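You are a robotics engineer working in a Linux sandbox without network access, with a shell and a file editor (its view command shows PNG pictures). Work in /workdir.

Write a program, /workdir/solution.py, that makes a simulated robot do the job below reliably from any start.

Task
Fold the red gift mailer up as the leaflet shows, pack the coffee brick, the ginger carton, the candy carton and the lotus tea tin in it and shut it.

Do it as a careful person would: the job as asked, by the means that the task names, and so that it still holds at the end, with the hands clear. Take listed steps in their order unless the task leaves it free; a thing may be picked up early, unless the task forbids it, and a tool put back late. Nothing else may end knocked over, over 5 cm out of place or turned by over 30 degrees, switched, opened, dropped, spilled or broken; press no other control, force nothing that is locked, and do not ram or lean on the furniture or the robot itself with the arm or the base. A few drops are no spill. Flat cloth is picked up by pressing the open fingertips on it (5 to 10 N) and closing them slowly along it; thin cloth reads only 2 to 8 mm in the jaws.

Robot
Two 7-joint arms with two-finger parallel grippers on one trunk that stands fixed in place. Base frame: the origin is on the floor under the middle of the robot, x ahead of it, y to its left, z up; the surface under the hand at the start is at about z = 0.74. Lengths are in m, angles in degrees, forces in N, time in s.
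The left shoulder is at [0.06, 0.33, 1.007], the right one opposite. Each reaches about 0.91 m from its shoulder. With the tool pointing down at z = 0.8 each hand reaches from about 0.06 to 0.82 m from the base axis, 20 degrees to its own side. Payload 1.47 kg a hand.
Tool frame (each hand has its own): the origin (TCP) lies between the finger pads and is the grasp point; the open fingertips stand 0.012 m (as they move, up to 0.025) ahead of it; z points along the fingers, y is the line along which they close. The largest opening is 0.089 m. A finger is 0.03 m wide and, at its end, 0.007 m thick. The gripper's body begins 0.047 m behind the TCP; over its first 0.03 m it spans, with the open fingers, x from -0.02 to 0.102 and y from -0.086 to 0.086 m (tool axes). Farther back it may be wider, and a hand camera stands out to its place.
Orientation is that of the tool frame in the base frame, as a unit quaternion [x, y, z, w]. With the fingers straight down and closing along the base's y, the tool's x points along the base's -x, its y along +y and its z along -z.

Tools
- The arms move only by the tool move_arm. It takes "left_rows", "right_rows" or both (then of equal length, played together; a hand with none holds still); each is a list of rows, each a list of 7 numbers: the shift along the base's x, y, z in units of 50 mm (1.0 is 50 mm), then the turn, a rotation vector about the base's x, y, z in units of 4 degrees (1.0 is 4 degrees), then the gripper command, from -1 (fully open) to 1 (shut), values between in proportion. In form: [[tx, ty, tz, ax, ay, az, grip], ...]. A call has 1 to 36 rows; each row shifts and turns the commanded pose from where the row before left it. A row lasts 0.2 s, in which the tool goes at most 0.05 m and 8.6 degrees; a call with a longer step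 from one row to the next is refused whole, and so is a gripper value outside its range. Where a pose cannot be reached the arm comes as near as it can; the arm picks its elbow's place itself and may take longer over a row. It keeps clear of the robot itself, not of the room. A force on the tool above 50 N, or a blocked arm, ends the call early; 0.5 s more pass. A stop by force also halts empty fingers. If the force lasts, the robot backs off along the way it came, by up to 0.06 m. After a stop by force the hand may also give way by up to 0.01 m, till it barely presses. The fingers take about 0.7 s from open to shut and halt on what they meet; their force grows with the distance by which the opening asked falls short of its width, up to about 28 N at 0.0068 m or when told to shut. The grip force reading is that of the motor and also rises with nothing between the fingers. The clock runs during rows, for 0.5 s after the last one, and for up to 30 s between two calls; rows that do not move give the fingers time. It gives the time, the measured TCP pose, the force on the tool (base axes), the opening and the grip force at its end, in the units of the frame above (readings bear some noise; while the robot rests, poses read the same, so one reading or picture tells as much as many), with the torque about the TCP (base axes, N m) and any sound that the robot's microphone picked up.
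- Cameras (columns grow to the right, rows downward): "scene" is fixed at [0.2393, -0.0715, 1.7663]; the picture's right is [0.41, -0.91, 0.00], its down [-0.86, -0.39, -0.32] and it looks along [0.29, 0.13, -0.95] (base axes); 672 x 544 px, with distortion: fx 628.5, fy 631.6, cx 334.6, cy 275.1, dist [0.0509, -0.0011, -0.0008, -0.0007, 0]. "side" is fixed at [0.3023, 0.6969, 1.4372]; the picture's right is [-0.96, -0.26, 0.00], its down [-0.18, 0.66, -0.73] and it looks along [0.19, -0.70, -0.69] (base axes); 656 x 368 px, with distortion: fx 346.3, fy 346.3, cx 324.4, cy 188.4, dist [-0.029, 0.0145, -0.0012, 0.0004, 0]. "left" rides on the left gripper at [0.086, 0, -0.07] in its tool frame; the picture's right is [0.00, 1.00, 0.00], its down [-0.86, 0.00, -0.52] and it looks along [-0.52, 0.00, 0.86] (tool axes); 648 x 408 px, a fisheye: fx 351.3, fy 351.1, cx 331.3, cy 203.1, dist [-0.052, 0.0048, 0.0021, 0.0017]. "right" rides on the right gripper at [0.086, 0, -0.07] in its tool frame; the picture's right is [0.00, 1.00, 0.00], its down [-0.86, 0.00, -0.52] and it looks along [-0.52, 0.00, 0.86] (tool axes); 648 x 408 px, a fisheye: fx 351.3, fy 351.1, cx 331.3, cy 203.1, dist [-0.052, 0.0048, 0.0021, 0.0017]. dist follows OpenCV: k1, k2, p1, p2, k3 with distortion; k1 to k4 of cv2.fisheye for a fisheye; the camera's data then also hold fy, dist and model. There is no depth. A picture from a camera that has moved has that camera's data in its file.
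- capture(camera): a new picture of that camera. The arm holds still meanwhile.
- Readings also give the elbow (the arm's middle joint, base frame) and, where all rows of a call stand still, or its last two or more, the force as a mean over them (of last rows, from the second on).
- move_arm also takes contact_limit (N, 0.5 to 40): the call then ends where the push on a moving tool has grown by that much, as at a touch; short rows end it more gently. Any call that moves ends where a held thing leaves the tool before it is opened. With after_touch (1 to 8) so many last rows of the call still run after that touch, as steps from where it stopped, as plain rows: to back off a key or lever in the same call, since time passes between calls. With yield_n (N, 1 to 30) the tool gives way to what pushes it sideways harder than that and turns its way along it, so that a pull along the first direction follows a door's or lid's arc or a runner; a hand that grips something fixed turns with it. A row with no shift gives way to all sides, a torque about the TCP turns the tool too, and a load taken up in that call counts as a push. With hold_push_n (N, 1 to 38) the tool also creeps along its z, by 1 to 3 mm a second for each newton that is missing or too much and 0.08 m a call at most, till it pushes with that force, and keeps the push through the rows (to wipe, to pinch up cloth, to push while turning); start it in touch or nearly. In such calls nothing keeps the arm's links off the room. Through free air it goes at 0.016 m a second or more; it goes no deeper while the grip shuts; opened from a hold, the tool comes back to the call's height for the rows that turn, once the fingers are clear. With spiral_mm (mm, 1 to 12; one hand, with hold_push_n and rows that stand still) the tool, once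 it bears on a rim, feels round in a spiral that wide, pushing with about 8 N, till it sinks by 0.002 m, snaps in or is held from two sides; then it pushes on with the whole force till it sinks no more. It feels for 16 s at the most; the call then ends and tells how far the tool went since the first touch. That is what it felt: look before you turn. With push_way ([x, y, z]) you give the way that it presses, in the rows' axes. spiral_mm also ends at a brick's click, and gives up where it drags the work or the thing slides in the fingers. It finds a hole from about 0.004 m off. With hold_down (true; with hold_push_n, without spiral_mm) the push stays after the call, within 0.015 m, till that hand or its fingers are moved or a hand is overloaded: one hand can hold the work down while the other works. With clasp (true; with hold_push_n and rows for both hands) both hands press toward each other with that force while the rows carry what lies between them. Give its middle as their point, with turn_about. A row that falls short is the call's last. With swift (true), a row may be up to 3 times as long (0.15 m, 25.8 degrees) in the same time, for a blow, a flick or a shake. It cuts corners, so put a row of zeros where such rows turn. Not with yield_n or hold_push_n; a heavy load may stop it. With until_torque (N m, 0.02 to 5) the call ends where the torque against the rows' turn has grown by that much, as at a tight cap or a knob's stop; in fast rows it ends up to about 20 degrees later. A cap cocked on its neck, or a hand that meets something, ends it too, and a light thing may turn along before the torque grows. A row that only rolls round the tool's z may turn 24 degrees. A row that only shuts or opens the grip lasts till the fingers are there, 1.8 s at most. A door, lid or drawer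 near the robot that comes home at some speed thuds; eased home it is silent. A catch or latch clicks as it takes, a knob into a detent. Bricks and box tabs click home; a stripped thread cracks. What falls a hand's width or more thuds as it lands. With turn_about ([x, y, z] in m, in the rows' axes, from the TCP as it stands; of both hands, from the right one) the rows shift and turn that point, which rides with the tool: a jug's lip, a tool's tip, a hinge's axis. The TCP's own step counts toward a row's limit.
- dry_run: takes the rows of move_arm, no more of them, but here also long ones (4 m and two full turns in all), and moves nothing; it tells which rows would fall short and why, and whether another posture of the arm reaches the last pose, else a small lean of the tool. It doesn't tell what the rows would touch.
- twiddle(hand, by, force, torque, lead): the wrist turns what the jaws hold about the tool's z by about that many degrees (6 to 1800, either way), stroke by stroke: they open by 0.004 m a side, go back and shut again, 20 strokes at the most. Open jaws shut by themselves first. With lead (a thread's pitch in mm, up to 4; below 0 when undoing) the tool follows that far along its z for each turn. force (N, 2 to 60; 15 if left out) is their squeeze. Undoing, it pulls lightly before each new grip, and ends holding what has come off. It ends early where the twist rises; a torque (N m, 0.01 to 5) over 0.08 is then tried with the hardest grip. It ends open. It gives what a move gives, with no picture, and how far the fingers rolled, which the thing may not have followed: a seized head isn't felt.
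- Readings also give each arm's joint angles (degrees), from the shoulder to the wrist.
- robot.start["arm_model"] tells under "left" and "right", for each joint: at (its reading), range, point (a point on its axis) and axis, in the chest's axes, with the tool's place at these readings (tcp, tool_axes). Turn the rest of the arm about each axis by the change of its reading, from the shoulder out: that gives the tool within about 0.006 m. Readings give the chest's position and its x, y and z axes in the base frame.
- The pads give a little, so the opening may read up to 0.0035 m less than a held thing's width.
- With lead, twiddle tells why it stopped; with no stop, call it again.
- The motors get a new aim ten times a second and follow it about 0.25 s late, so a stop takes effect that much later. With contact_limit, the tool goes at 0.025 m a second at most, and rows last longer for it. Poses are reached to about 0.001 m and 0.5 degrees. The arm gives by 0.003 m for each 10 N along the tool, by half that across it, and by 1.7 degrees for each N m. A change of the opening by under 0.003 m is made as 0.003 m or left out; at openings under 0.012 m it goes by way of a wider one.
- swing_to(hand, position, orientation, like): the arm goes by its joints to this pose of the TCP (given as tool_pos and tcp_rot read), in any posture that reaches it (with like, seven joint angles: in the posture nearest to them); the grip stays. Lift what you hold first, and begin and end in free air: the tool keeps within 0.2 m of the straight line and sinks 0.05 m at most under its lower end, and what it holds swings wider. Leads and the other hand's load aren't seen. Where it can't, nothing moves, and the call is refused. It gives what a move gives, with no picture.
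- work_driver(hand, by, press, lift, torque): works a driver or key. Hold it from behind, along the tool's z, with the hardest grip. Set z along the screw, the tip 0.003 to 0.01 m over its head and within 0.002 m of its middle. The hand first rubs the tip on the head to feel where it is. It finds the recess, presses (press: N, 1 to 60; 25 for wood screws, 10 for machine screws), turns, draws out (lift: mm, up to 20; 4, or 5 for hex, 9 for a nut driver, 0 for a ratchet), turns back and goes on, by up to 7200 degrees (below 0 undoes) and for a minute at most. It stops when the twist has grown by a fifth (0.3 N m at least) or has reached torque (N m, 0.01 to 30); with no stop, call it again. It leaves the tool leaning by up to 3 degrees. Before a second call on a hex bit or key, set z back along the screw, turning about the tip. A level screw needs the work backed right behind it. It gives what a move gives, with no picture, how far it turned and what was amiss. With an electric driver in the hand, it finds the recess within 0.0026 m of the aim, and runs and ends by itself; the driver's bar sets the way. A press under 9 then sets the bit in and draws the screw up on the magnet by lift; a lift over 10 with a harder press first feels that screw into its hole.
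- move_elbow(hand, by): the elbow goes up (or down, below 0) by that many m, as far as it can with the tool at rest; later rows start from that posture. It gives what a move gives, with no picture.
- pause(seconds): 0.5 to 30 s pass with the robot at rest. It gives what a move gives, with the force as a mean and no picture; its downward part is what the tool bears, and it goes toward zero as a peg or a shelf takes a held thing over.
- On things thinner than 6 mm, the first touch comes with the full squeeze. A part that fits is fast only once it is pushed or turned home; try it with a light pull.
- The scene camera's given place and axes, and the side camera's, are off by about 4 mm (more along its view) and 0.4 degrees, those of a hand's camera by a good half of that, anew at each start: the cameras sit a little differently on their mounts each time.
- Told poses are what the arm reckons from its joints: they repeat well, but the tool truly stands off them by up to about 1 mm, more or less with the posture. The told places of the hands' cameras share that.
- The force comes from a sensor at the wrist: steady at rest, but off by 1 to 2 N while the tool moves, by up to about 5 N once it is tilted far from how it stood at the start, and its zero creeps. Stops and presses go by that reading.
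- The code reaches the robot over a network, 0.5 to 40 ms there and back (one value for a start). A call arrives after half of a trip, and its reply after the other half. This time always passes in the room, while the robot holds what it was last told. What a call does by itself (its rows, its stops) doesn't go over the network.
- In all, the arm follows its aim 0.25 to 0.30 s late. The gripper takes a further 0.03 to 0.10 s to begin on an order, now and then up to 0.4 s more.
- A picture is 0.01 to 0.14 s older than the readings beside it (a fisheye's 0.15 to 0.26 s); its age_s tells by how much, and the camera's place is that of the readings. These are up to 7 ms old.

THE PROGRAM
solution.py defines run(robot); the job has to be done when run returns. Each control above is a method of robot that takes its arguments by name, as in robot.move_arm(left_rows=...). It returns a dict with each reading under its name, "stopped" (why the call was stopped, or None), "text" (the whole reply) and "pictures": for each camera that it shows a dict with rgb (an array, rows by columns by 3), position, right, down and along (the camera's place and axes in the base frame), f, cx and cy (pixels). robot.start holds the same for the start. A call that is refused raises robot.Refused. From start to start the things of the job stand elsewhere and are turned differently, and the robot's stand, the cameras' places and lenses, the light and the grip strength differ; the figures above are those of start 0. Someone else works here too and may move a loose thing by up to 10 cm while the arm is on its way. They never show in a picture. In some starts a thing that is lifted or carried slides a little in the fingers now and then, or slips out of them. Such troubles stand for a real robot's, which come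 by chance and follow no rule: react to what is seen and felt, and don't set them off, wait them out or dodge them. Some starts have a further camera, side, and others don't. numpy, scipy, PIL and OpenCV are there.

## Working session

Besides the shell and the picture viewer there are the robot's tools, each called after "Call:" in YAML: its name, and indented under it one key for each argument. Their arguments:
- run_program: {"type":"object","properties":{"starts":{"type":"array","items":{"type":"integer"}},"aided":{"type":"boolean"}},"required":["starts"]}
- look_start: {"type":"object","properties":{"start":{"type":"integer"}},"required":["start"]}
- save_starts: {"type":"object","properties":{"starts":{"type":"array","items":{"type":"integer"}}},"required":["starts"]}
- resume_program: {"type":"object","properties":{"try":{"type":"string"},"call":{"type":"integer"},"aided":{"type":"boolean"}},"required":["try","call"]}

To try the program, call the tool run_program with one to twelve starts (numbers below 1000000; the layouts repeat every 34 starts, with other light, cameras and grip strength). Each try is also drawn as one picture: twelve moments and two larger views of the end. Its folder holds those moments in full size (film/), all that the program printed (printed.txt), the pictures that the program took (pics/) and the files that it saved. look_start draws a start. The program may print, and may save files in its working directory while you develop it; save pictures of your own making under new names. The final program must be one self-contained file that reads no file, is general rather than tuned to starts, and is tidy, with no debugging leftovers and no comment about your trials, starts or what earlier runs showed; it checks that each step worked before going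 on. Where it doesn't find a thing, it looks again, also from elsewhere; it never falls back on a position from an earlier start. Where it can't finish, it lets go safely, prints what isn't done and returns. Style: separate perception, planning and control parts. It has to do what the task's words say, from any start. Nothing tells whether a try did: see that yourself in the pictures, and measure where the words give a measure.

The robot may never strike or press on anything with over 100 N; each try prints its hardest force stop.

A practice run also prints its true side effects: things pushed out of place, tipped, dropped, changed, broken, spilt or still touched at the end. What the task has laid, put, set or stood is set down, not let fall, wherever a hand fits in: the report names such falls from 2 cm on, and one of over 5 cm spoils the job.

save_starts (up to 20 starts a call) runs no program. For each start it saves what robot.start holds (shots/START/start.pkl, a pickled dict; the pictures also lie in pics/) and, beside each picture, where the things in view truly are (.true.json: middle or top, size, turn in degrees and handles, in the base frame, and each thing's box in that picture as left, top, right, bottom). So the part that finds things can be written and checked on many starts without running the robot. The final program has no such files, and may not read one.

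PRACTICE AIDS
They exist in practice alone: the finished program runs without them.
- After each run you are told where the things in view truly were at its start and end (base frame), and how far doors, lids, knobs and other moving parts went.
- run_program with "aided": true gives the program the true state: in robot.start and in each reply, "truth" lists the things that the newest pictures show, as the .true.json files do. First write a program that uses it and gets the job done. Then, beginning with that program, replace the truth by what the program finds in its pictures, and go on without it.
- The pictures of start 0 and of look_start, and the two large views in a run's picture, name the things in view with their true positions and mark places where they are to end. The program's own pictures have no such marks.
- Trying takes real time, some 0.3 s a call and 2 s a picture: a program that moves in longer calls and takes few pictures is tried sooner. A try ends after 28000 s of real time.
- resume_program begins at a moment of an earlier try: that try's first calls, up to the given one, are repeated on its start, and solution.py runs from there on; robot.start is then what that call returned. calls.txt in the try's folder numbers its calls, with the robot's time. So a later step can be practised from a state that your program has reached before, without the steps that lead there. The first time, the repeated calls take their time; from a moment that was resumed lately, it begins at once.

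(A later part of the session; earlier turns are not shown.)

```bash
cd /workdir && cat src/f_fold.py
```

```text
# ======================================================================================
# Planning: folding the tray
# ======================================================================================

SET_TIME = 6.0
HANGING = on_table(430, 0, -90)


def before(box, side):
    """A hand's place for looking at the mailer from the front."""
    return box @ tool((side * 220, -90, 230), leaning(side * 22), -Y)


def beside(box, side):
    """A hand's place for looking down on the mailer from its side."""
    return box @ tool((side * 230, -10, 260), leaning(side * 40), -side * X)


def ear_pinch(side):
    return tool((side * (EAR_X + 13), -89, MID), -side * X, -Y, CARD)


def wall_pinch(side, wide):
    """A grip on the flat front wall from its free edge; a wide one leans away from the other hand."""
    if wide:
        return tool((side * 58, -91, MID), (-side * sin(24), cos(24), 0), -side * X, CARD)
    return tool((side * 28, -91, MID), Y, -side * X, CARD)


def wing_pinch(side):
    return tool((side * 112, 200, MID), (-side * cos(12), -sin(12), 0), Y, CARD)


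def on_front(box, side, angle, wide=False):
    return box @ folded("front", {"front": angle}) @ wall_pinch(side, wide)


def lift_ear(arms, box, side):
    """Catch a front ear's edge with one pad and bend the ear up, while the other hand holds the blank down."""
    def pad(x, z, lean=4.0):
        return box @ tool((side * x, -86, z), leaning(side * lean), -Y, 60, (0, -side * 30)), 60

    def holder(z):
        return box @ tool((-side * 45, -86, z), leaning(-side * 20), -Y, 0, (0, side * 4.4)), 0

    other = -side
    arms.move({other: [holder(40)], side: [pad(162, 40)]})
    arms.move({other: [holder(5)], side: [pad(162, 2)]}, pace=12, settle=1)
    arms.press(other, 16)
    free, x, z = arms.force(side), 162.0, 2.0
    while (arms.force(side) - free)[2] < 0.6 and z > -3:
        z -= 0.8
        arms.go(side, pad(x, z), settle=2)
    while side * (arms.force(side) - free) @ box[:3, 0] < 5.5:
        x -= 1.5
        if x < 140:
            raise Trouble("the pad missed the ear's edge")
        arms.go(side, pad(x, z), settle=2)
    edge = apply(inverse(box) @ arms.pose(side), (0, -side * 30, finger_reach(60))) * (side, 1, 1)
    load = edge[0] - x
    arms.go(side, *(pad(edge[0] - EAR_LENGTH * (1 - cos(a)) - load * cos(a),
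                        z + (edge[2] - z) * min(1, a / 10) + (EAR_LENGTH - load) * sin(a), 4 + a / 4)
                    for a in steps(0, 42, 2)), settle=1)
    arms.go(side, pad(165, 36, 14), pace=12)


def pinch_ear(arms, box, side):
    def ramp(x, z):
        return box @ tool((side * x, -86, z), leaning(side * 35), -Y, 40, (0, -side * 20)), 40

    grip = box @ folded(("front ear", side), {("front ear", side): 55}) @ ear_pinch(side)
    arms.go(side, ramp(165, 12))
    arms.go(side, ramp(163, 5), ramp(118, 5), (grip, 14), pace=7)
    arms.pinch([side], "a front ear")


def raise_front(arms, box, near, side):
    def on_ear(angle):
        return box @ folded(("front ear", side), {("front ear", side): 55, "front": angle}) @ ear_pinch(side)

    other = -side
    arms.lift_off(other)
    arms.go(other, (backed(on_front(box, other, 80), 110), 30))
    arms.go(side, *map(on_ear, steps(0, 64, 5)))
    note("wall up")
    arms.go(other, backed(on_front(box, other, 64), 50), on_front(box, other, 64), pace=20)
    arms.pinch([other], "the front wall")
    note("handover")
    arms.grip({side: 30})
    arms.go(side, on_ear(64) @ shift(x=55, z=-20))

    def flatten(x, y, z=18):
        return box @ tool((side * x, y, z), leaning(side * 10), -Y, 0, (15, 0)), 0

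    arms.move({other: [on_front(box, other, a) for a in (72, 80, 88)], side: [flatten(160, 0, 90), flatten(145, -15, 50), flatten(145, -15)]})
    arms.go(side, flatten(147, -60), flatten(145, -82), pace=14)
    note("ear flat")
    arms.go(side, flatten(147, -50), flatten(200, -30, 110))
    arms.go(other, on_front(near, other, 88), pace=20)
    arms.go(other, *(on_front(near, other, a) for a in steps(88, 140, 6)))
    arms.wait(SET_TIME)
    note("front over")
    arms.go(other, *(on_front(near, other, a) for a in steps(140, 84, 8)))


def raise_back(arms, eyes, start, goal, side):
    """Let the blank hang by its front wall, take a wing and fold the back wall while setting it down at the goal."""
    def on_wing(where, angle, lead):
        return where @ folded("lid", {"back": angle, "lid": lead}) @ wing_pinch(side)

    other, box, height, held = -side, HANGING, 210, 60
    ready = box @ tool((side * 230, 150, 290), leaning(side * 40), Y)
    arms.go(side, ready @ turn(Z, side * -170), ready @ turn(Z, side * -85), ready)
    lifting = ((start, 3, 70), (start, 20, held), (start, 90, held), (box, height, held))
    arms.move({other: [on_front(raised(where, lift), other, angle) for where, lift, angle in lifting],
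               side: [(ready, 60)]}, settle=2)
    slope = eyes.find_slope(eyes.look(*SIDES, scene=True), box, height, held)
    grip = on_wing(tipped(box, height, slope), 0, -2)
    arms.go(side, raised(backed(grip, 110), 60), backed(grip, 60))
    arms.go(side, grip, pace=20)
    note("at wing")
    arms.pinch([side], "a lid wing")
    paths = {side: [], other: []}
    for angle in steps(0, 100, 5):
        share = min(1.0, (1 - cos(angle)) / 0.5)
        where = blend(box, goal, share)
        lift = np.interp(angle, (0, 15, 65), (height, height - 30, 0))
        paths[other].append(on_front(raised(where, lift), other, np.interp(angle, (0, 40, 80, 100), (held, 98, 98, 76))))
        paths[side].append(on_wing(tipped(where, lift + 1, slope * max(0, 1 - angle / 35)), angle, min(angle / 2, 8)))
    arms.move(paths)
    note("back up")


def set_back(arms, box, side):
    """Bend the back wall well past upright so that it stays up; the lid is bent back out of the way."""
    def on_wing(angle, slope):
        return box @ folded("lid", {"back": angle, "lid": slope - angle}) @ wing_pinch(side)

    other = -side
    arms.go(side, on_wing(106, 115), on_wing(112, 122))
    arms.grip({other: 24})
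    clear = backed(on_front(box, other, 76), 50)
    arms.go(other, clear, *(shift(*box[:3, :3] @ (other * x, -30, z)) @ clear for x, z in ((30, 0), (130, 20))))
    arms.go(side, *(on_wing(a, np.interp(a, (112, 122, 146), (122, 130, 108))) for a in steps(112, 146, 4)))
    arms.wait(SET_TIME)
    note("back over",['scene','side'])
    arms.go(side, *(on_wing(a, np.interp(a, (110, 146), (84, 108))) for a in steps(146, 110, 8)))
    arms.grip({side: 60})
    arms.go(side, backed(on_wing(100, 78), 70))
    note("released",['scene','side'])


HELD = 88.0


def take_front(arms, box, side):
    """Pinch the standing front wall from above."""
    grip = on_front(box, side, HELD - 4, True)
    arms.go(side, (backed(grip, 55), 45))
    arms.go(side, grip, pace=25)
    arms.pinch([side], "the front wall")
    arms.go(side, on_front(box, side, HELD, True))


def leave(arms, side, gap=30):
    arms.grip({side: gap})
    arms.go(side, backed(arms.aim[side], 65))


def fold_ears(arms, box, side):
    """Sweep a fingertip round the two ears of one side while the other hand holds the front wall."""
    def back(angle):
        z = np.interp(angle, (-25, 50, 140), (20, 34, 26))
        tip = apply(folded(("back ear", side), {"back": 80, ("back ear", side): angle}), (side * 146, 81, 0))
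        return box @ tool((tip[0], tip[1], z), leaning(side * 48), -Y, 0, (np.interp(angle, (60, 110), (15, -15)), 0)), 0

    def front(angle, z=20):
        tip = apply(folded(("front ear", side), {"front": HELD, ("front ear", side): angle}), (side * 146, -80, 0))
        return box @ tool((tip[0], tip[1], z), leaning(side * 12), -Y, 0, (np.interp(angle, (60, 110), (-15, 15)), side * 7)), 0

    def outside(waypoint, x, z):
        return shift(*box[:3, :3] @ (side * x, 0, z)) @ waypoint[0], 0

    arms.go(side, outside(back(-25), 70, 70), outside(back(-25), 10, 10), back(-25))
    arms.go(side, *map(back, steps(-25, 158, 10)))
    arms.wait(3)
    note("back ear",['side','scene'])
    arms.go(side, *map(back, steps(158, 60, 20)), outside(back(60), 60, 60), outside(front(-35), 30, 70), front(-35))
    arms.go(side, *map(front, steps(-35, 158, 10)))
    arms.wait(3)
    note("front ear")
    arms.go(side, *map(front, steps(158, 70, 20)), front(70, 90))
    note("ears",['side','scene'])


def take_back(arms, box, side, angle, goal):
    """Pinch a back ear and draw the back wall up by it."""
    grip = box @ tool((side * (EAR_X + 1), 33, 30), -Z, -Y, CARD)
    arms.go(side, (raised(grip, 60), 40), settle=1)
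    arms.go(side, grip, pace=25)
    arms.pinch([side], "a back ear")
    crease = apply(box, (0, WALL_Y, MID))
    arms.go(side, *(turn(box[:3, 0], (goal - angle) * share, crease) @ grip for share in (0.5, 1)), pace=5, settle=1)


def take_ears(arms, box, side):
    """Pinch both ears of one side together."""
    grip = box @ tool((side * EAR_X, 0, 21), -Z, -Y, CARD)
    arms.go(side, (raised(grip, 65), 40), settle=1)
    arms.go(side, grip, pace=25, settle=1)
    arms.grip({side: 12})
    arms.pinch([side], "the ears")


def square_walls(arms, eyes, side):
    """Push the pinched ears down, which draws the front and back walls upright."""
    angles = eyes.mailer.angles
    for _ in range(4):
        lacking = min(87.5 - (angles["front"] + angles["back"]) / 2, 90 - max(angles["front"], angles["back"]))
        if lacking < 1.5:
            break
        arms.go(side, raised(arms.aim[side], -0.9 * lacking - 1), pace=4, settle=1)
        note("pushed")
        expected = {wall: angles[wall] + 0.8 * lacking for wall in ("front", "back")}
        angles = eyes.find_mailer(eyes.look(*SIDES, scene=True), {"front": 4, "back": 4, "lid": 3}, expected).angles
    arms.relax(side)
    note("relaxed", ["side", "scene"])


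def roll_side(arms, box, side):
    """Raise a side wall, roll it over the ears and squeeze it until its tabs click into the floor."""
    def finger(x, z, lean, gap=0.0, y=-12.0):
        """The finger nearer the mailer's middle, placed by the back of its tip."""
        return box @ tool((side * x, y, z), leaning(side * lean), -Y, gap, (0, side * (gap / 2 + 7))), gap

    def under(angle):
        return finger(SIDE_X + 102 * cos(angle), 102 * sin(angle), np.interp(angle, (20, 90), (50, 15)))

    def over(angle):
        lean, gap = np.interp(angle, (0, 70), (15, 0)), np.interp(angle, (10, 70), (0, 56))
        return finger(SIDE_X - 4 - 43 * sin(angle), 62 + 43 * cos(angle), lean, gap, -5)

    def straddle(inner, outer, z):
        return box @ tool((side * (inner + outer) / 2, -5, z), -Z, -Y, outer - inner), outer - inner

    def tilted(angle):
        return box @ turn(Y, -side * angle, -side * SIDE_X * X) @ inverse(box) @ holding

    other = -side
    holding = arms.aim[other]
    arms.move({other: [tilted(3), tilted(9)], side: [finger(260, 90, 35), finger(255, 25, 50)]})
    arms.go(side, finger(245, 16, 50), finger(208, 16, 50), pace=20)
    note("under")
    arms.move({other: [tilted(a) for a in (6, 3, 1, 0)], side: [under(a) for a in (16, 24, 30, 36)]})
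    arms.go(side, *map(under, steps(36, 90, 8)), *map(over, steps(0, 90, 10)))
    note("over")
    arms.go(side, straddle(63, 119, 52), straddle(65, 109, 48), straddle(68, 108, 36), straddle(73, 108, 20), straddle(76, 108, 6), pace=8)
    note("down")
    arms.go(side, *(straddle(*place) for place in ((80, 106, 6), (84, 105.5, 6), (88, 105, 7), (92, 105, 8))), settle=1)
    wall("nearly", side)
    for place in ((94, 107, 10), (96, 109, 10), (98, 111, 10), (98, 111, 8), (98, 111, 6), (98, 111, 4)):
        arms.go(side, straddle(*place), settle=2)
        wall(str(place), side)
    arms.go(side, straddle(86, 114, 5), settle=1)
    wall("opened", side)
    arms.go(side, straddle(86, 114, 78))
    wall("rolled", side)


def seat_side(arms, box, side):
    """Press on a rolled wall's top until its tabs are home."""
    def tip(z):
        return box @ tool((side * 99, -5, z), -Z, -Y), 0

    arms.go(side, tip(78), tip(70), settle=2)
    free, z = arms.force(side), 62
    while (arms.force(side) - free)[2] < 22 and z > 44:
        z -= 3
        arms.go(side, tip(z), pace=4, settle=1)
    note("seated %d clicks %d" % (z, arms.clicks))
    arms.go(side, tip(78))


def take_side(arms, box, side):
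    """Pinch a finished side wall from above."""
    def grip(z):
        return box @ tool((side * 100, -5, z), -Z, -Y, 9)

    arms.go(side, (grip(78), 30), settle=1)
    arms.go(side, grip(32), pace=25)
    arms.pinch([side], "a side wall", 9)


def fold_tray(arms, eyes):
    box = eyes.mailer.box
    arms.stand({LEFT: FACING @ tool((-200, 420, 200), -Z, -Y)}, ELBOW_WIDE)
    arms.stand({RIGHT: FACING @ tool((200, 420, 200), -Z, -Y)})
    lift_ear(arms, box, RIGHT)
    note("ear lifted")
    pinch_ear(arms, box, RIGHT)
    note("ear pinched")
    near = min(box, TRAY, key=lambda place: place[0, 3])
    raise_front(arms, box, near, RIGHT)
    raise_back(arms, eyes, near, TRAY, RIGHT)
    set_back(arms, TRAY, RIGHT)
    arms.go(RIGHT, raised(arms.aim[RIGHT], 40))
    arms.stand({LEFT: beside(TRAY, LEFT), RIGHT: before(TRAY, RIGHT)})
    eyes.mailer = Mailer(TRAY @ shift(y=-12), {"front": 77, "back": 75, "lid": -10})
    box = eyes.find_mailer(eyes.look(*SIDES, scene=True), {"front": 8, "back": 8, "lid": 10, ("front ear", RIGHT): 10}).box
    take_front(arms, box, LEFT)
    fold_ears(arms, box, RIGHT)
    arms.stand({RIGHT: beside(box, RIGHT)})
    take_front(arms, box, RIGHT)
    leave(arms, LEFT)
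    fold_ears(arms, box, LEFT)
    leave(arms, RIGHT)
    arms.stand({LEFT: beside(box, LEFT), RIGHT: before(box, RIGHT)})
    ears = {(ear, side): 86 for ear in ("front ear", "back ear") for side in SIDES}
    walls = {"front": 6, "back": 6, "lid": 5}
    note("ears done", ["side", "scene"])
    views = eyes.look(*SIDES, scene=True)
    mailer = eyes.find_mailer(views, {**walls, **dict.fromkeys(ears, 4)}, {"front": 80, "back": 68, **ears})
    for ear in ears:
        likeliest(views, mailer, ear, (86, 20, 0))
    take_back(arms, mailer.box, RIGHT, mailer.angles["back"], mailer.angles["front"] + 1)
    note("back taken", ["side", "scene"])
    box = eyes.find_mailer(eyes.look(*SIDES, scene=True), walls, {"back": mailer.angles["front"]}).box
    take_ears(arms, box, LEFT)
    note("ears pinched", ["side", "scene"])
    leave(arms, RIGHT)
    arms.stand({RIGHT: beside(box, RIGHT)})
    square_walls(arms, eyes, LEFT)
    box = eyes.mailer.box
    roll_side(arms, box, RIGHT)
    seat_side(arms, box, RIGHT)
    take_side(arms, box, RIGHT)
    leave(arms, LEFT)
    roll_side(arms, box, LEFT)
    seat_side(arms, box, LEFT)
    leave(arms, RIGHT)
    arms.stand({side: before(box, side) for side in SIDES})
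    walls = {(panel, side): 90 for panel in ("outer", "strip", "inner", "front ear", "back ear") for side in SIDES}
    views = eyes.look(*SIDES, scene=True)
    mailer = eyes.find_mailer(views, {"lid": 8}, {"front": 89, "back": 89, **walls})
    for side in SIDES:
        likeliest(views, mailer, ("outer", side), (90, 70, 45, 10))
    note("tray", ["side", "scene"])
```

```bash
cd /workdir && cat src/g_lid.py dev/real.py dev/log.py dev/sv.py dev/kin.py; ls dev runs | head -120
```

```text
# ======================================================================================
# Planning: shutting the lid
# ======================================================================================

BACK = 89.0
TIPPED = 44.0
SHUTTING = on_table(535, 0, -90)


def abreast(box, side):
    """A hand's place for looking across the mailer's top from low down."""
    return box @ tool((side * 220, -90, 80), leaning(side * 40), -Y)


def on_flap(box, flap, lid, angle=0.0):
    return box @ folded(flap, {flap: angle, "back": BACK, "lid": lid})


def on_wing(box, side, lid, wing=0.0):
    pinch = tool((side * (WING_X + 22), LID_Y + 62, MID), (-side * sin(40), -cos(40), 0), -side * X, CARD)
    return on_flap(box, ("wing", side), lid, wing) @ pinch


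def on_tuck(box, side, lid, tuck=0.0):
    pinch = tool((side * 64, TUCK_Y + 21, MID), (-side * sin(70), -cos(70), 0), -Y, CARD)
    return on_flap(box, "tuck", lid, tuck) @ pinch


def pinch_flaps(arms, grips):
    arms.move({side: [(backed(grip, 65), 40)] for side, grip in grips.items()})
    arms.move({side: [grip] for side, grip in grips.items()}, pace=25)
    arms.pinch(grips, "a flap of the lid")


def bend_tuck(arms, box, lid, side):
    """Give the tuck flap a lasting bend while the other hand holds the lid by its wing."""
    other = -side
    pinch_flaps(arms, {other: on_wing(box, other, lid)})
    outside = box @ tool((side * 330, 20, 280), -Z, Y)
    arms.stand({side: outside}, ELBOW_UP)
    arms.go(side, backed(on_tuck(box, side, lid), 150))
    pinch_flaps(arms, {side: on_tuck(box, side, lid)})
    note("tuck pinched")
    arms.go(side, *(on_tuck(box, side, lid, angle) for angle in steps(0, 112, 8)))
    arms.wait(4)
    note("tuck over")
    arms.go(side, *(on_tuck(box, side, lid, angle) for angle in steps(112, 64, 8)))
    leave(arms, side)
    arms.go(side, backed(arms.aim[side], 80))
    arms.stand({side: outside})
    arms.stand({side: beside(box, side)}, ELBOW_LOW)
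    note("tuck left")


def enter_wings(arms, box, lid, side):
    """Fold both wings in and tip the lid until they run inside the side walls, sliding the mailer out to arm's length."""
    pinch_flaps(arms, {side: on_wing(box, side, lid)})
    note("wings pinched")
    arms.move({hand: [on_wing(box, hand, lid, angle) for angle in steps(0, 92, 8)] for hand in SIDES})
    note("wings in")
    arms.move({hand: [on_wing(blend(box, SHUTTING, share), hand, lid, 92) for share in steps(0, 1, 0.25)] for hand in SIDES}, pace=12)
    note("slid")
    arms.move({hand: [on_wing(SHUTTING, hand, angle, 92) for angle in steps(lid, TIPPED, 6)] for hand in SIDES})
    note("lid tipped", ['side', 'scene'])


def close_lid(arms, box, side):
    """One hand leaves its wing to press the lid down; then the other steers the tuck flap in behind the front wall."""
    def presser(lid, clear=0.0, out=76.0):
        spot = apply(folded("lid", {"back": BACK, "lid": lid}), (0, LID_Y + out, -clear))
        return box @ tool(spot, leaning(0, np.interp(lid, (66, 88), (10, 0))), Y, 50, (-15, 0))

    def guide(lid, tuck, along=38.0):
        spot = apply(folded("tuck", {"back": BACK, "lid": lid, "tuck": tuck}), (0, TUCK_Y + along, 0))
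        return box @ tool(spot + (0, -5, -4), leaning(0, -42), side * X)

    def moved(pose, *by):
        return shift(*box[:3, :3] @ by) @ pose

    def leave_wing(hand):
        arms.grip({hand: 24})
        clear = backed(arms.aim[hand], 56)
        arms.go(hand, clear, moved(clear, hand * 45, 0, 0), box @ tool((hand * 160, -30, 130), leaning(-hand * 10, -55), Y),
                box @ tool((hand * 195, -5, 170), leaning(-hand * 15, -20), Y))

    other = -side
    aside = box @ tool((other * 185, -20, 170), leaning(0, -20), side * X)
    leave_wing(side)
    above = presser(TIPPED, 30)
    arms.go(side, (moved(above, side * 130, 0, 40), 50), moved(above, 0, 0, 30), above)
    arms.go(side, presser(TIPPED, 6), presser(TIPPED + 3), pace=10)
    note("presser on", ['side', 'scene'])
    leave_wing(other)
    arms.go(other, (aside, 0))
    note("turned")
    arms.move({side: [presser(angle) for angle in steps(TIPPED + 3, 57, 3)], other: [moved(guide(54, 40), other * 90, -20, 20)]})
    arms.go(other, moved(guide(54, 40), 0, -10, 0))
    note("lid half", ['side', 'scene'])
    arms.go(other, *(guide(54, angle) for angle in steps(40, 120, 8)), pace=20)
    note("tuck pushed", ['side', 'scene'])
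    arms.move({side: [presser(angle) for angle in (60, 64, 68, 72, 76)],
               other: [guide(*place) for place in ((57, 120), (60, 120), (63, 119), (66, 117, 35), (69, 113, 30))]})
    note("tuck in", ['side', 'scene'])
    arms.go(other, moved(arms.aim[other], 0, -25, 5), moved(arms.aim[other], other * 110, -25, 40), aside)
    note("guide off", ['side', 'scene'])
    print("feel", arms.feel(side, presser(91), 14), apply(inverse(box), arms.pose(side)[:3, 3]))
    note("pressed", ['side', 'scene'])
    arms.go(side, presser(86, 15), presser(86, 15, 102))
    print("feel", arms.feel(side, presser(90, -7, 102), 10), apply(inverse(box), arms.pose(side)[:3, 3]))
    arms.wait(4)
    note("pressed front", ['side', 'scene'])
    arms.go(side, presser(90, 60, 102))
    note("shut", ['side', 'scene'])


def shut_mailer(arms, eyes):
    box = eyes.mailer.box
    arms.stand({side: beside(box, side) for side in SIDES}, ELBOW_LOW)
    mailer = eyes.find_mailer(eyes.look(*SIDES, scene=True), {"lid": 6, "tuck": 6, ("wing", LEFT): 6, ("wing", RIGHT): 6})
    box, lid = mailer.box, mailer.angles["lid"]
    bend_tuck(arms, box, lid, RIGHT)
    enter_wings(arms, box, lid, RIGHT)
    close_lid(arms, SHUTTING, RIGHT)
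    arms.move({side: [halfway(arms.aim[side], before(SHUTTING, side), side), before(SHUTTING, side), abreast(SHUTTING, side)]
               for side in SIDES}, settle=1)
    eyes.mailer.box = SHUTTING
    views = eyes.look(*SIDES, scene=True)
    mailer = eyes.find_mailer(views, {"lid": 6}, {"lid": 85, "tuck": 90, ("wing", LEFT): 90, ("wing", RIGHT): 90})
    likeliest(views, mailer, "lid", (90, 87, 84, 80, 70, 50))
    likeliest(views, mailer, "tuck", (90, 60, 30))


import builtins,pickle
LOGF=open('log.txt','w')
def print(*a,**k): builtins.print(*a,file=LOGF,flush=True)
def keep(tag):
    pickle.dump(dict(mounts=eyes.mounts,box=eyes.mailer.box,angles=eyes.mailer.angles,goods=eyes.goods,table=vars(eyes.table),asked=ARMS.asked,aim=ARMS.aim),open(tag+'.pkl','wb')); print('KEPT',tag,ARMS.reading['time'])
def restore(path):
    d=pickle.load(open('/workdir/runs/'+path+'.pkl','rb')); eyes.mounts=d['mounts']; eyes.mailer=Mailer(d['box'],d['angles']); eyes.goods=d['goods']; eyes.table=Table.__new__(Table); vars(eyes.table).update(d['table']); ARMS.asked=d['asked']; ARMS.aim=d['aim']
np.set_printoptions(precision=1,suppress=True,linewidth=200)
SH={'front wall':'F','back wall':'B','lid':'L','tuck flap':'T','right outer wall':'Ro','right wall top':'Rt','right inner wall':'Ri','left outer wall':'Lo','left wall top':'Lt','left inner wall':'Li','right front ear':'rf','left front ear':'lf','right back ear':'rb','left back ear':'lb','right lid wing':'rw','left lid wing':'lw'}
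CAMS=['side']
def truth(cams=None):
    T={}
    for c in cams or CAMS:
        for t in ROBOT.capture(camera=c).get('truth',[]): T[t['name']]=t
    return T
def note(tag,cams=None):
    T=truth(cams); LAST.update(T); m=T.get('red gift mailer'); r=ARMS.reading
    print(f'[{tag}] t',r['time'],(m['centre'],m['yaw'],m['tilt']) if m else None,' '.join(f"{v}={T['red gift mailer '+k]['now']:.0f}" for k,v in SH.items() if 'red gift mailer '+k in T and abs(T['red gift mailer '+k]['now'])>1.5))
    print('    ',' | '.join(f"{NAME[s][0]} F{ARMS.force(s)} w{ARMS.gap(s):.1f} "+' '.join('%.0f'%a for a in r[NAME[s]+'_joint angles']) for s in SIDES))
    return T
def tb():
    for c in('scene','side','left','right'):
        t=truth([c]).get('red gift mailer')
        if t: return on_table(t['centre'][0]*1e3,t['centre'][1]*1e3,t['yaw'])
def tg(name):
    for c in('scene','side','left','right'):
        t=truth([c]).get(name)
        if t: return on_table(t['centre'][0]*1e3,t['centre'][1]*1e3,t['yaw'])
LAST={}
def inhand(grip,side):
    t=LAST.get(grip.name)
    if t:
        e=ARMS.pose(side)@inverse(grip.pose); c=apply(inverse(e),np.array(t['centre'])*1e3)-(0,0,GOODS[grip.name][2]/2)
        print('   inhand',grip.name,c,'yaw %.0f'%wrap(t['yaw']-yaw_of(e),180),'tilt',t['tilt'])
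def inbox():
    m=LAST.get('red gift mailer')
    if m:
        b=on_table(m['centre'][0]*1e3,m['centre'][1]*1e3,m['yaw'])
        print('   inbox',' | '.join('%s %s %.0f/%s'%(n[:3],apply(inverse(b),np.array(LAST[n]['centre'])*1e3),wrap(LAST[n]['yaw']-m['yaw'],180),LAST[n]['tilt']) for n in GOODS if n in LAST and np.hypot(*apply(inverse(b),np.array(LAST[n]['centre'])*1e3)[:2])<150))
KEY={'front':'front wall','back':'back wall','lid':'lid','tuck':'tuck flap'}
def tname(p): return 'red gift mailer '+(KEY[p] if p in KEY else NAME[p[1]]+' '+{'outer':'outer wall','inner':'inner wall','strip':'wall top','wing':'lid wing'}.get(p[0],p[0]))
def report(tag,what,fit,extra=()):
    if isinstance(what,Mailer):
        t=LAST.get('red gift mailer'); f=what.figures()
        e=np.array([f[0]-t['centre'][0]*1e3,f[1]-t['centre'][1]*1e3,wrap(f[2]-t['yaw'])]) if t else None
        ang=' '.join('%s=%.0f(%s)'%(SH[tname(p)[16:]],what.angles[p],'%.0f'%LAST[tname(p)]['now'] if tname(p) in LAST else '?') for p in dict(extra))
        print('   see',tag,f,'err',e,ang,'n',fit.support,'%.2f'%fit.share)
    else:
        t=LAST.get(tag); f=np.array([*what[:2,3],yaw_of(what)])
        e=np.array([f[0]-t['centre'][0]*1e3,f[1]-t['centre'][1]*1e3,0 if 'tin' in tag else wrap(f[2]-t['yaw'],180)]) if t else None
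        print('   see',tag,f,'err',e,'n',fit.support,'%.2f'%fit.share,'like %.2f'%extra)
KEYS=[]
class Spy:
    def __init__(s,r): s.r=r; s.start=r.start; s.Refused=r.Refused
    def __getattr__(s,k):
        f=getattr(s.r,k)
        def g(**kw):
            r=f(**kw); t=r.get('text','')
            LAST.update({t['name']:t for t in r.get('truth') or []}) if k=='capture' else LAST.clear()
            if k!='capture':
                odd=[l for l in t.split('\n') if l and not l.startswith(('time','left_','right_','chest','truth','truly')) and 'joints allow' not in l]
                if odd and 'heard' in t and not KEYS: KEYS.append(1); print('KEYS',[(k,v) for k,v in r.items() if 'heard' in k or 'sound' in k])
                if odd: print('   >>',r.get('time'),' / '.join(odd)[:330])
            return r
        return g
_ca=Arms._check_arrival
def _check(self,sides,settled=False):
    for s in sides:
        d=self.pose(s)[:3,3]-self.aim[s][:3,3]; f=np.linalg.norm(self.force(s))
        if np.linalg.norm(d)>2+0.6*f: print('   miss',NAME[s],self.reading['time'],d,'F %.1f'%f,[l for l in self.reading['text'].split('\n') if 'allow' in l or 'short' in l])
    _ca(self,sides,settled)
Arms._check_arrival=_check
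def run(robot):
    global ROBOT,ARMS,eyes
    ROBOT=Spy(robot); ARMS=Arms(ROBOT); eyes=Eyes(ROBOT,ARMS)
    try: main(ARMS)
    except Trouble as e: print('TROUBLE',e); builtins.print('TROUBLE',e); note('trouble')
    finally:
        if RECORD: dump()
REC=[]
_look=Eyes.look
def _rec(self,*sides,scene=False):
    V=_look(self,*sides,scene=scene)
    if RECORD:
        for v in V: REC.append(dict(cam=v.camera,pic=v.lens,hands={s:self.arms.pose(s) for s in SIDES},gaps={s:self.arms.gap(s) for s in SIDES},truth=dict(LAST),t=self.arms.reading['time']))
    return V
Eyes.look=_rec; RECORD=True
def dump(name='survey.pkl'):
    import pickle; pickle.dump(REC,open(name,'wb'))
def wall(tag,side):
    T=truth(['side','scene',NAME[side]]); n='red gift mailer '+NAME[side]; m=T.get('red gift mailer')
    try: o,t,i=(T[n+k]['now'] for k in(' outer wall',' wall top',' inner wall'))
    except KeyError: print(tag,'?'); return
    x=SIDE_X+59.1*cos(o)+6.8*cos(o+t)+60*cos(o+t+i); z=MID+59.1*sin(o)+6.8*sin(o+t)+60*sin(o+t+i)
    print('<%s> %.1f %.1f %.1f tab x %.1f z %.1f'%(tag,o,t,i,x,z),m and (m['centre'],m['tilt']),'F',ARMS.force(side),'w %.1f'%ARMS.gap(side),'tip',apply(inverse(eyes.mailer.box)@ARMS.pose(side),(0,0,finger_reach(ARMS.gap(side)))),'clicks',ARMS.clicks)
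import sys,re,glob
# log.py run start [from-regex] [to-regex] ; env J=1 shows joints
import os
f=(glob.glob(f'runs/{sys.argv[1]}_*start{sys.argv[2]}/log.txt')+glob.glob(f'runs/{sys.argv[1]}_*start{sys.argv[2]}/printed.txt'))[0]; L=open(f).read().split('\n')
on=len(sys.argv)<4; out=[]
for l in L:
    if not on and re.search(sys.argv[3],l): on=True
    if not on: continue
    if l.startswith('     l F'):
        if not os.environ.get('J'): l=re.sub(r'( -?\d+){7}( \||$)',' ',l)
        out[-1]+=' ::'+re.sub(r' +',' ',l)
    elif 'the force on the tool changed by' in l: pass
    else:
        l=re.sub(r'\["(left|right) joints allow.*','',l); l=re.sub(r'\(\[(.*?), (.*?), (.*?)\], (.*?), (.*?)\)',lambda m:'(%.0f %.0f %.0f %s/%s)'%(float(m[1])*1e3,float(m[2])*1e3,float(m[3])*1e3-741,m[4],m[5]),l); out.append(re.sub(r' +',' ',l)[:200])
    if len(sys.argv)>4 and re.search(sys.argv[4],l): break
print('\n'.join(out))
import pickle,glob,numpy as np,cv2
def survey(s,run=None):
    f=sorted(glob.glob(f'/workdir/runs/{run or "05[256]"}_start{s}/survey.pkl'))[-1]; return pickle.load(open(f,'rb'))
def sheet(ims,cols,path='view/c.png',size=None):
    ims=[cv2.resize(i,size,interpolation=cv2.INTER_AREA) if size else i for i in ims]; ims+=[ims[0]*0]*(-len(ims)%cols)
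    cv2.imwrite(path,np.vstack([np.hstack(ims[i:i+cols]) for i in range(0,len(ims),cols)])[...,::-1])
def view(G,o):
    s={'left':-1,'right':1}.get(o['cam']); return G['View'](o['cam'],o['pic'],G['finger_hulls'](o['hands'][s],o['gaps'][s]) if s else ())
"""Kinematic stand-in: integrates rows, logs hand poses."""
import sys,glob; sys.path.insert(0,'/workdir/dev')
import numpy as np
exec(''.join(open(f).read() for f in sorted(glob.glob('/workdir/src/[a-z]*.py'))))
def note(*a,**k): LOG.append(a[0])
LOG=[]
class Fake:
    def __init__(s):
        s.P={h:tool((420,y,1050),-Z,-X) for h,y in(('left',250),('right',-250))}; s.w={h:88.8 for h in s.P}; s.n=0; s.t=0; s.start=s.read()
    def read(s):
        r={'stopped':None,'time':s.t,'text':''}
        for h,p in s.P.items(): r.update({h+'_tool_pos':p[:3,3]/1e3,h+'_tcp_rot':Rotation.from_matrix(p[:3,:3]).as_quat(),h+'_grip_width':s.w[h]/1e3,h+'_wrist_force':[0,0,0]})
        return r
    def move_arm(s,**k):
        hs=[h for h in s.P if h+'_rows' in k]
        for i in range(len(k[hs[0]+'_rows'])):
            for h in hs:
                r=np.array(k[h+'_rows'][i]); s.P[h]=s.P[h].copy(); s.P[h][:3,3]+=r[:3]*50; s.P[h][:3,:3]=Rotation.from_rotvec(np.radians(r[3:6]*4)).as_matrix()@s.P[h][:3,:3]; s.w[h]=(1-r[6])*44.4
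            LOG.append({h:(s.P[h],s.w[h]) for h in s.P}); s.t+=.2
        s.t+=.5; return s.read()
    def pause(s,seconds): s.t+=seconds+.5; return s.read()
    def swing_to(s,hand,position,orientation,like):
        p=shift(*np.multiply(position,1e3)); p[:3,:3]=Rotation.from_quat(orientation).as_matrix(); s.P[hand]=p; s.t+=3; return s.read()
def hull(w):
    t=finger_reach(w); B=[(-15,15,w/2,w/2+7,t-37,t),(-8,8,w/2,w/2+13,t-40,t-9),(-14,14,w/2,w/2+17,t-53,t-38),(-14,14,0,w/2+32,t-67,t-52),(-7,7,0,np.interp(w,[0,44.5,89],[53,73,87]),-72,-40),(-23,29,0,52,-60,-47),(-37,37,0,45,-150,-100),(-55,-30,0,20,-122,-82),(70,103,0,16,-97,-63),(-45,45,0,45,-300,-150)]
    return np.array([(x,s*y,z) for x0,x1,y0,y1,z0,z1 in B for x in(x0,x1) for y in(y0,y1) for z in(z0,z1) for s in(-1,1)])
dev:
arm.py
blank.npy
clear.py
crop.py
e1.py
e2.py
e3.py
e4.py
e5.py
g1.py
g2.py
geo.py
go.py
ikfit.py
j1.py
j2.py
j3.py
j4.py
j5.py
j6.py
j7.py
j8.py
j9.py
jl.sh
jsim.py
k1.py
k2.py
k3.py
k4.py
k5.py
kin.py
lib0.py
log.py
m1.py
m2.py
mk.sh
mock.py
post.py
real.py
sgo.py
sim.py
summ.py
sv.py
t1.py
vv.py

runs:
003_start0
004_start0
005_start0
006_start0
007_start0
008_start0
009_start0
010_start0
011_start0
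012_start0
013_start0
014_start0
015_start0
016_start16
017_start16
018_start0
019_start0
020_start0
021_start0
022_start0
023_start0
024_start0
025_start0
026_start0
027_start0
028_start0
029_start0
030_start0
031_start0
032_start0
033_start0
034_start0
035_start0
036_start0
037_start0
038_start0
039_start0
040_start0
041_start0
042_start0
043_start0
044_start0
045_start0
046_start0
047_start0
048_start0
049_start0
050_start0
051_start0
052_start12
052_start15
052_start16
052_start17
052_start19
052_start2
052_start21
052_start22
052_start25
052_start3
052_start31
052_start33
053_start12
053_start17
053_start21
053_start3
053_start30
053_start7
054_start12
054_start17
054_start21
054_start3
054_start30
```

```bash
cd /workdir && cat runs/063_start54/log.txt | cut -c1-220; tail -12 solution.py; ls runs | tail -30 | tr '\n' ' '; sed -n 262,275p runs/061_start63/calls.txt | cut -c1-150
```

```text
[under] t 341.5 ([0.491, 0.001, 0.757], -90.0, 9) F=88 Ro=90 Rt=94 Ri=87 rf=90 rb=90
     l F[ 0.2 -0.6 -0.3] w0.0 -90 100 76 130 -63 57 -153 | r F[ 0.   0.3 -0.4] w9.6 -49 68 84 124 -71 65 -110
[over] t 346.7 ([0.491, 0.004, 0.742], -90.0, 0) Ro=90 Rt=94 Ri=87 Lo=90 Lt=80 Li=12 rf=90 lf=90 rb=90 lb=90
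     l F[ 0.5 -0.4  1.7] w56.0 -42 63 85 118 -67 74 -108 | r F[ 0.   0.4 -0.4] w9.6 -41 64 82 119 -70 71 -107
[down] t 349.1 ([0.491, 0.004, 0.742], -90.0, 0) Ro=90 Rt=94 Ri=87 Lo=89 Lt=98 Li=60 rf=90 lf=90 rb=90 lb=89
     l F[ 0.  -1.4  0.3] w32.3 -39 66 79 119 -73 69 -106 | r F[ 0.2  1.5 -0.5] w9.6 -41 64 82 119 -70 71 -107
<nearly> 89.4 72.2 101.0 tab x 89.7 z 3.1 ([0.491, 0.004, 0.744], 1) F [-0.1 -0.7 -1. ] w 16.3 tip [-98.   -4.5   7.6] clicks 0
   >> 352.8 stopped in row 3 (left hand): the held thing left the tool; the commanded pose is now the measured one
<(94, 107, 10)> 89.7 77.1 102.0 tab x 95.7 z 2.0 ([0.491, 0.003, 0.742], 0) F [ 0.2 -0.  -0.3] w 12.5 tip [-100.5   -4.8   10.3] clicks 0
<(96, 109, 10)> 89.7 78.4 101.5 tab x 96.5 z 1.9 ([0.491, 0.003, 0.742], 0) F [ 0.3 -1.1 -0.4] w 12.8 tip [-102.2   -5.5   10.1] clicks 0
<(98, 111, 10)> 89.7 79.1 101.2 tab x 96.9 z 1.8 ([0.491, 0.004, 0.742], 0) F [ 0.2 -2.6 -0. ] w 12.8 tip [-103.6   -5.8   10.2] clicks 0
KEYS [('heard', 'click, click')]
   >> 357.7 heard: click, click
<(98, 111, 8)> 89.7 80.2 100.2 tab x 97.0 z 1.6 ([0.491, 0.004, 0.742], 0) F [-0.  -2.7  1.3] w 12.8 tip [-103.2   -5.1    9.1] clicks 2
<(98, 111, 6)> 89.7 80.4 100.0 tab x 97.0 z 1.6 ([0.491, 0.003, 0.742], 0) F [ 0.5 -2.6  1.2] w 12.8 tip [-103.1   -5.3    6.8] clicks 2
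<(98, 111, 4)> 89.7 80.5 99.8 tab x 96.9 z 1.6 ([0.491, 0.003, 0.742], 0) F [ 0.2 -2.7  1.4] w 12.8 tip [-103.1   -4.8    4.6] clicks 2
<opened> 89.6 80.6 98.7 tab x 95.9 z 1.6 ([0.491, 0.003, 0.742], 0) F [ 0.3  0.1 -0.2] w 28.0 tip [-100.3   -4.9    4.9] clicks 2
<rolled> 89.6 80.6 98.7 tab x 95.9 z 1.6 ([0.491, 0.003, 0.742], 0) F [ 0.3  0.3 -0.5] w 28.0 tip [-100.1   -5.3   77.4] clicks 2
[seated 50 clicks 2] t 368.1 ([0.491, 0.003, 0.741], -90.0, 0) Ro=90 Rt=94 Ri=87 Lo=90 Lt=94 Li=87 rf=90 lf=90 rb=90 lb=90
     l F[-5.5  6.5 24. ] w0.0 -43 62 85 118 -67 73 -109 | r F[ 1.3 -0.4 -0.5] w9.6 -41 64 82 119 -70 72 -107
<seated> 89.5 92.7 86.6 tab x 95.8 z 0.2 ([0.491, 0.003, 0.742], 0) F [ 0.3  0.2 -0.4] w 0.0 tip [-99.8  -5.5  77.1] clicks 2
Eyes.look=_rec; RECORD=True
def dump(name='survey.pkl'):
    import pickle; pickle.dump(REC,open(name,'wb'))
def wall(tag,side):
    T=truth(['side','scene',NAME[side]]); n='red gift mailer '+NAME[side]; m=T.get('red gift mailer')
    try: o,t,i=(T[n+k]['now'] for k in(' outer wall',' wall top',' inner wall'))
    except KeyError: print(tag,'?'); return
    x=SIDE_X+59.1*cos(o)+6.8*cos(o+t)+60*cos(o+t+i); z=MID+59.1*sin(o)+6.8*sin(o+t)+60*sin(o+t+i)
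    print('<%s> %.1f %.1f %.1f tab x %.1f z %.1f'%(tag,o,t,i,x,z),m and (m['centre'],m['tilt']),'F',ARMS.force(side),'w %.1f'%ARMS.gap(side),'tip',apply(inverse(eyes.mailer.box)@ARMS.pose(side),(0,0,finger_reach(ARMS.gap(side)))),'clicks',ARMS.clicks)
def main(arms):
    box=on_table(491.2,2.6,-90.3); eyes.mailer=Mailer(box)
    roll_side(arms,box,LEFT); seat_side(arms,box,LEFT); wall('seated',LEFT); leave(arms,RIGHT)
055_start41 055_start42 055_start43 055_start44 055_start45 055_start47 056_start12 056_start17 056_start3 056_start30 056_start48 056_start7 057_start17 058_start17 059_start17 060_start17 061_start46 061_start49 061_start50 061_start52 061_start54 061_start57 061_start58 061_start60 061_start61 061_start62 061_start63 061_start66 062_start54 063_start54 262 350.0 s move_arm
263 350.1 s capture
264 350.9 s move_arm
265 351.9 s move_arm
266 352.8 s move_arm
267 354.2 s move_arm
268 355.4 s move_arm
269 356.4 s move_arm
270 358.4 s move_arm
271 359.6 s move_arm
272 359.6 s capture
273 361.0 s move_arm
274 364.8 s move_arm
275 364.8 s capture
```

```bash
cd /workdir && python dev/log.py 061 63 'relaxed' 'KEPT tray'; python dev/log.py 061 60 'KEPT packed' | cut -c1-200
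```

```text
[relaxed] t 326.0 (489 2 1 -90.0/0) F=88 B=88 L=-9 rf=88 lf=90 lb=90 :: l F[-0.4 0.1 0.3] w3.2 r F[-0.4 0.8 0.1] w30.1 
[under] t 330.5 (488 4 16 -90.0/8) B=88 Lo=8 lf=90 lb=90 :: l F[-0.8 -0.5 0.8] w2.8 r F[-0.2 0.8 0. ] w0.0 
[over] t 335.7 (489 2 0 -89.0/0) Ro=89 Rt=79 Ri=12 rf=90 lf=90 rb=90 lb=90 :: l F[-0.6 -0.1 0.2] w3.2 r F[0. 0.6 1.8] w56.3 
[down] t 338.1 (489 1 1 -89.0/0) Ro=90 Rt=98 Ri=58 rf=90 lf=90 rb=90 lb=90 :: l F[-0.6 -0.9 0.4] w3.2 r F[-0.4 1.7 1.2] w32.5 
[nearly] t 339.7 (489 2 1 -89.0/0) Ro=89 Rt=73 Ri=100 rf=90 lf=90 rb=90 lb=90 :: l F[-0.4 0.7 0.5] w3.2 r F[-0.3 -0.4 -0.3] w16.4 
[squeezed] t 341.1 (489 4 1 -89.0/0) Ro=90 Rt=71 Ri=109 rf=90 lf=91 rb=90 lb=91 :: l F[-0. 2.2 0.6] w3.2 r F[-0.6 -1.7 -0.7] w9.1 
[rolled] t 343.3 (488 2 1 -90.0/0) Ro=90 Rt=77 Ri=102 rf=90 lf=90 rb=90 lb=90 :: l F[-0.2 0. 0.4] w2.8 r F[-0.5 0.4 -0.1] w27.6 
KEYS [('heard', 'click, click')]
 >> 346.1 heard: click, click
[seated 47 clicks 2] t 350.0 (489 2 0 -90.0/0) Ro=90 Rt=94 Ri=86 rf=90 lf=90 rb=90 lb=90 :: l F[1.2 0.5 0.4] w2.8 r F[-7.4 -7.8 26.1] w0.0 
[under] t 359.6 (488 3 16 -90.0/8) F=88 Ro=90 Rt=94 Ri=87 rf=90 rb=90 :: l F[-0.2 -0.1 0.7] w0.0 r F[-0.3 0.6 0.1] w9.5 
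[over] t 364.8 (488 5 1 -90.0/0) Ro=90 Rt=94 Ri=87 Lo=89 Lt=82 Li=12 rf=90 lf=90 rb=90 lb=90 :: l F[-0.1 -0.2 2.4] w56.0 r F[-0.6 1. -0.2] w9.5 
[down] t 367.2 (488 5 1 -89.0/0) Ro=90 Rt=94 Ri=87 Lo=89 Lt=98 Li=61 rf=90 lf=90 rb=90 lb=90 :: l F[ 0.2 -1.7 0.8] w31.8 r F[-0.7 1.6 0. ] w9.5 
[nearly] t 368.8 (488 5 3 -90.0/1) Ro=90 Rt=94 Ri=87 Lo=89 Lt=72 Li=101 rf=90 lf=90 rb=90 lb=90 :: l F[-0.6 -0.8 -0.1] w16.1 r F[-0.4 1.2 0. ] w9.5 
[squeezed] t 370.2 (488 4 2 -90.0/1) Ro=90 Rt=94 Ri=87 Lo=90 Lt=70 Li=110 rf=90 lf=90 rb=90 lb=90 :: l F[-0.1 1.1 -0.7] w9.1 r F[-0.3 -0.9 0.6] w9.5 
[rolled] t 372.2 (488 5 1 -90.0/0) Ro=90 Rt=94 Ri=87 Lo=50 Lt=52 Li=58 rf=90 lf=89 rb=90 :: l F[0. 0.1 0.4] w28.0 r F[-0.4 0.3 -0.1] w9.5 
[seated 50 clicks 2] t 378.0 (488 5 1 -90.0/0) Ro=90 Rt=94 Ri=87 Lo=50 Lt=53 Li=67 rf=90 lf=95 rb=90 lb=94 :: l F[-5.7 3.6 23.4] w0.0 r F[ 0.4 -0.4 0.1] w9.5 
 see mailer [489.9 5.2 -89.6] err [1.9 0.2 0.4] L=-10(?) n 383 0.94
 likeliest ('outer', -1) (90, 70, 45, 10) [ 0. 171.3 387.4 22.6]
 likeliest ('outer', 1) (90, 70, 45, 10) [ 0. -170. -486.6 -783.8]
[tray] t 384.7 (488 5 0 -90.0/0) Ro=90 Rt=92 Ri=87 Lo=50 Lt=52 Li=58 lf=90 lb=88 :: l F[-0.5 0.2 0.1] w0.0 r F[-0.4 0.5 -0.1] w29.7 
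KEPT tray 384.7
KEPT packed 508.0
 see mailer [487.5 5.3 -90. ] err [ 0.5 -0.7 -0. ] L=-9(?) T=0(-0) lw=1(0) rw=2(1) n 441 0.92
[tuck pinched] t 531.7 (488 6 1 -90.0/0) L=-10 Rt=92 Lo=90 Lt=93 Li=86 lf=90 lb=90 :: l F[ 0.1 -0.2 0. ] w2.9 r F[-0. 0.2 -0.8] w2.9 
[tuck over] t 539.6 (489 6 0 -91.0/0) L=-9 T=111 Rt=92 Lo=90 Lt=93 Li=86 rb=90 lb=90 :: l F[-0.3 -1.3 0.6] w3.3 r F[0.7 1.1 1.4] w3.3 
[tuck left] t 554.3 (489 6 0 -90.0/0) F=89 B=90 L=-10 T=64 Lo=90 Lt=93 Li=86 lf=90 lb=90 :: l F[0.1 0.3 0.1] w2.9 r F[ 0. 0. -0.6] w29.9 
[wings pinched] t 559.9 (489 6 0 -90.0/0) L=-10 Ro=90 Rt=92 Ri=87 Lo=90 Lt=93 rb=90 lb=90 :: l F[ 0.6 -0. -0. ] w2.9 r F[ 0.1 0.3 -0.3] w2.9 
[wings in] t 562.8 (488 6 0 -90.0/0) L=-10 T=64 Rt=92 Ri=87 Lt=93 Li=86 rb=90 lb=90 rw=91 lw=92 :: l F[ 0. -0.2 -0.5] w3.3 r F[-0.9 -0.5 -1.2] w3.3 
[slid] t 564.2 (534 1 1 -90.0/0) L=-9 T=64 Rt=92 Ri=87 Lt=93 Li=86 rb=90 lb=90 rw=91 lw=92 :: l F[-0.6 1.5 0.4] w2.9 r F[-1.2 -1.4 -0.6] w3.3 
[lid tipped] t 566.6 (538 0 0 -90.0/0) Ro=90 Rt=92 Ri=87 Lo=90 Lt=93 Li=86 rf=90 lf=90 rw=92 lw=92 :: l F[-0.6 1.2 1.3] w2.9 r F[-1. -2.3 0.2] w2.9 
[presser on] t 574.7 (537 0 0 -91.0/0) B=91 L=42 T=64 Lo=90 Lt=93 Li=86 lf=90 lb=90 rw=87 lw=92 :: l F[-2.8 -0.3 -0.2] w2.9 r F[4.7 0.9 5. ] w50.4 
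[turned] t 582.0 (536 0 0 -90.0/0) F=90 B=91 L=44 T=59 Rt=92 Ri=87 Lt=93 Li=86 rw=87 lw=87 :: l F[ 0.3 -0.2 -0.1] w0.0 r F[0.8 0.1 2.5] w49.9 
[lid half] t 585.1 (535 0 0 -90.0/0) F=90 B=91 L=54 T=59 Rt=92 Ri=87 Lt=93 Li=86 rw=88 lw=88 :: l F[ 0. -0.2 0. ] w0.0 r F[ 0.4 -0.1 2.7] w49.9 
[tuck pushed] t 587.7 (537 0 0 -90.0/0) F=90 B=91 L=54 T=118 Rt=92 Lt=93 rf=90 lf=90 rw=88 lw=88 :: l F[-4.4 0.8 2.4] w0.0 r F[1.8 0.2 0.8] w49.9 
[tuck in] t 589.3 (537 0 0 -90.0/0) F=90 B=91 L=70 T=106 Rt=92 Lt=93 rf=90 lf=90 rw=88 lw=88 :: l F[-5.4 0.1 -2.9] w0.0 r F[ 3.8 -0.4 8.3] w50.8 
[guide off] t 591.4 (536 0 0 -90.0/0) F=90 B=91 L=73 T=102 Rt=92 Ri=87 Lt=93 Li=86 rw=88 lw=88 :: l F[ 0.3 -0.2 0.1] w0.0 r F[ 0.1 -0.8 3.4] w49.9 
feel True [-0.6 1.1 98.5]
[pressed] t 593.1 (536 0 0 -90.0/0) F=90 B=91 L=78 T=99 Rt=92 Ri=87 Lt=93 Li=86 rw=89 lw=89 :: l F[ 0.1 -0.3 -0.1] w0.0 r F[-0.5 -0.6 3.3] w49.5 
 miss right 594.1 [ 2.5 -0.8 -1.7] F 0.4 
feel True [ 0.6 -20.9 103. ]
[pressed front] t 600.1 (536 0 0 -90.0/0) F=90 B=91 L=78 T=99 Rt=92 Ri=87 Lt=93 Li=86 rw=89 lw=89 :: l F[ 0.2 -0.4 -0.1] w0.0 r F[ 0. -0.6 1.8] w49.5 
[shut] t 600.9 (536 0 0 -90.0/0) F=90 B=91 L=78 T=99 Rt=92 Ri=87 Lt=93 Li=86 rw=89 lw=89 :: l F[ 0.1 -0.3 -0.1] w0.0 r F[ 0.1 -0.1 -0.2] w49.5 
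 see mailer [537.3 0.5 -89.9] err [1.3 0.5 0.1] L=81(78) n 505 0.95
 likeliest lid (90, 87, 84, 80, 70, 50) [ 0. 29.4 72.6 79.1 -50.3 -529. ]
 likeliest tuck (90, 60, 30) [ 0. -109.9 -255.2]
[end] t 606.9 None F=90 L=78 T=99 Ro=90 Rt=92 Lo=90 Lt=93 Li=86 rw=89 lw=89 :: l F[ 0.3 -0.4 0. ] w0.0 r F[-0.2 0. -0.5] w49.5 
```

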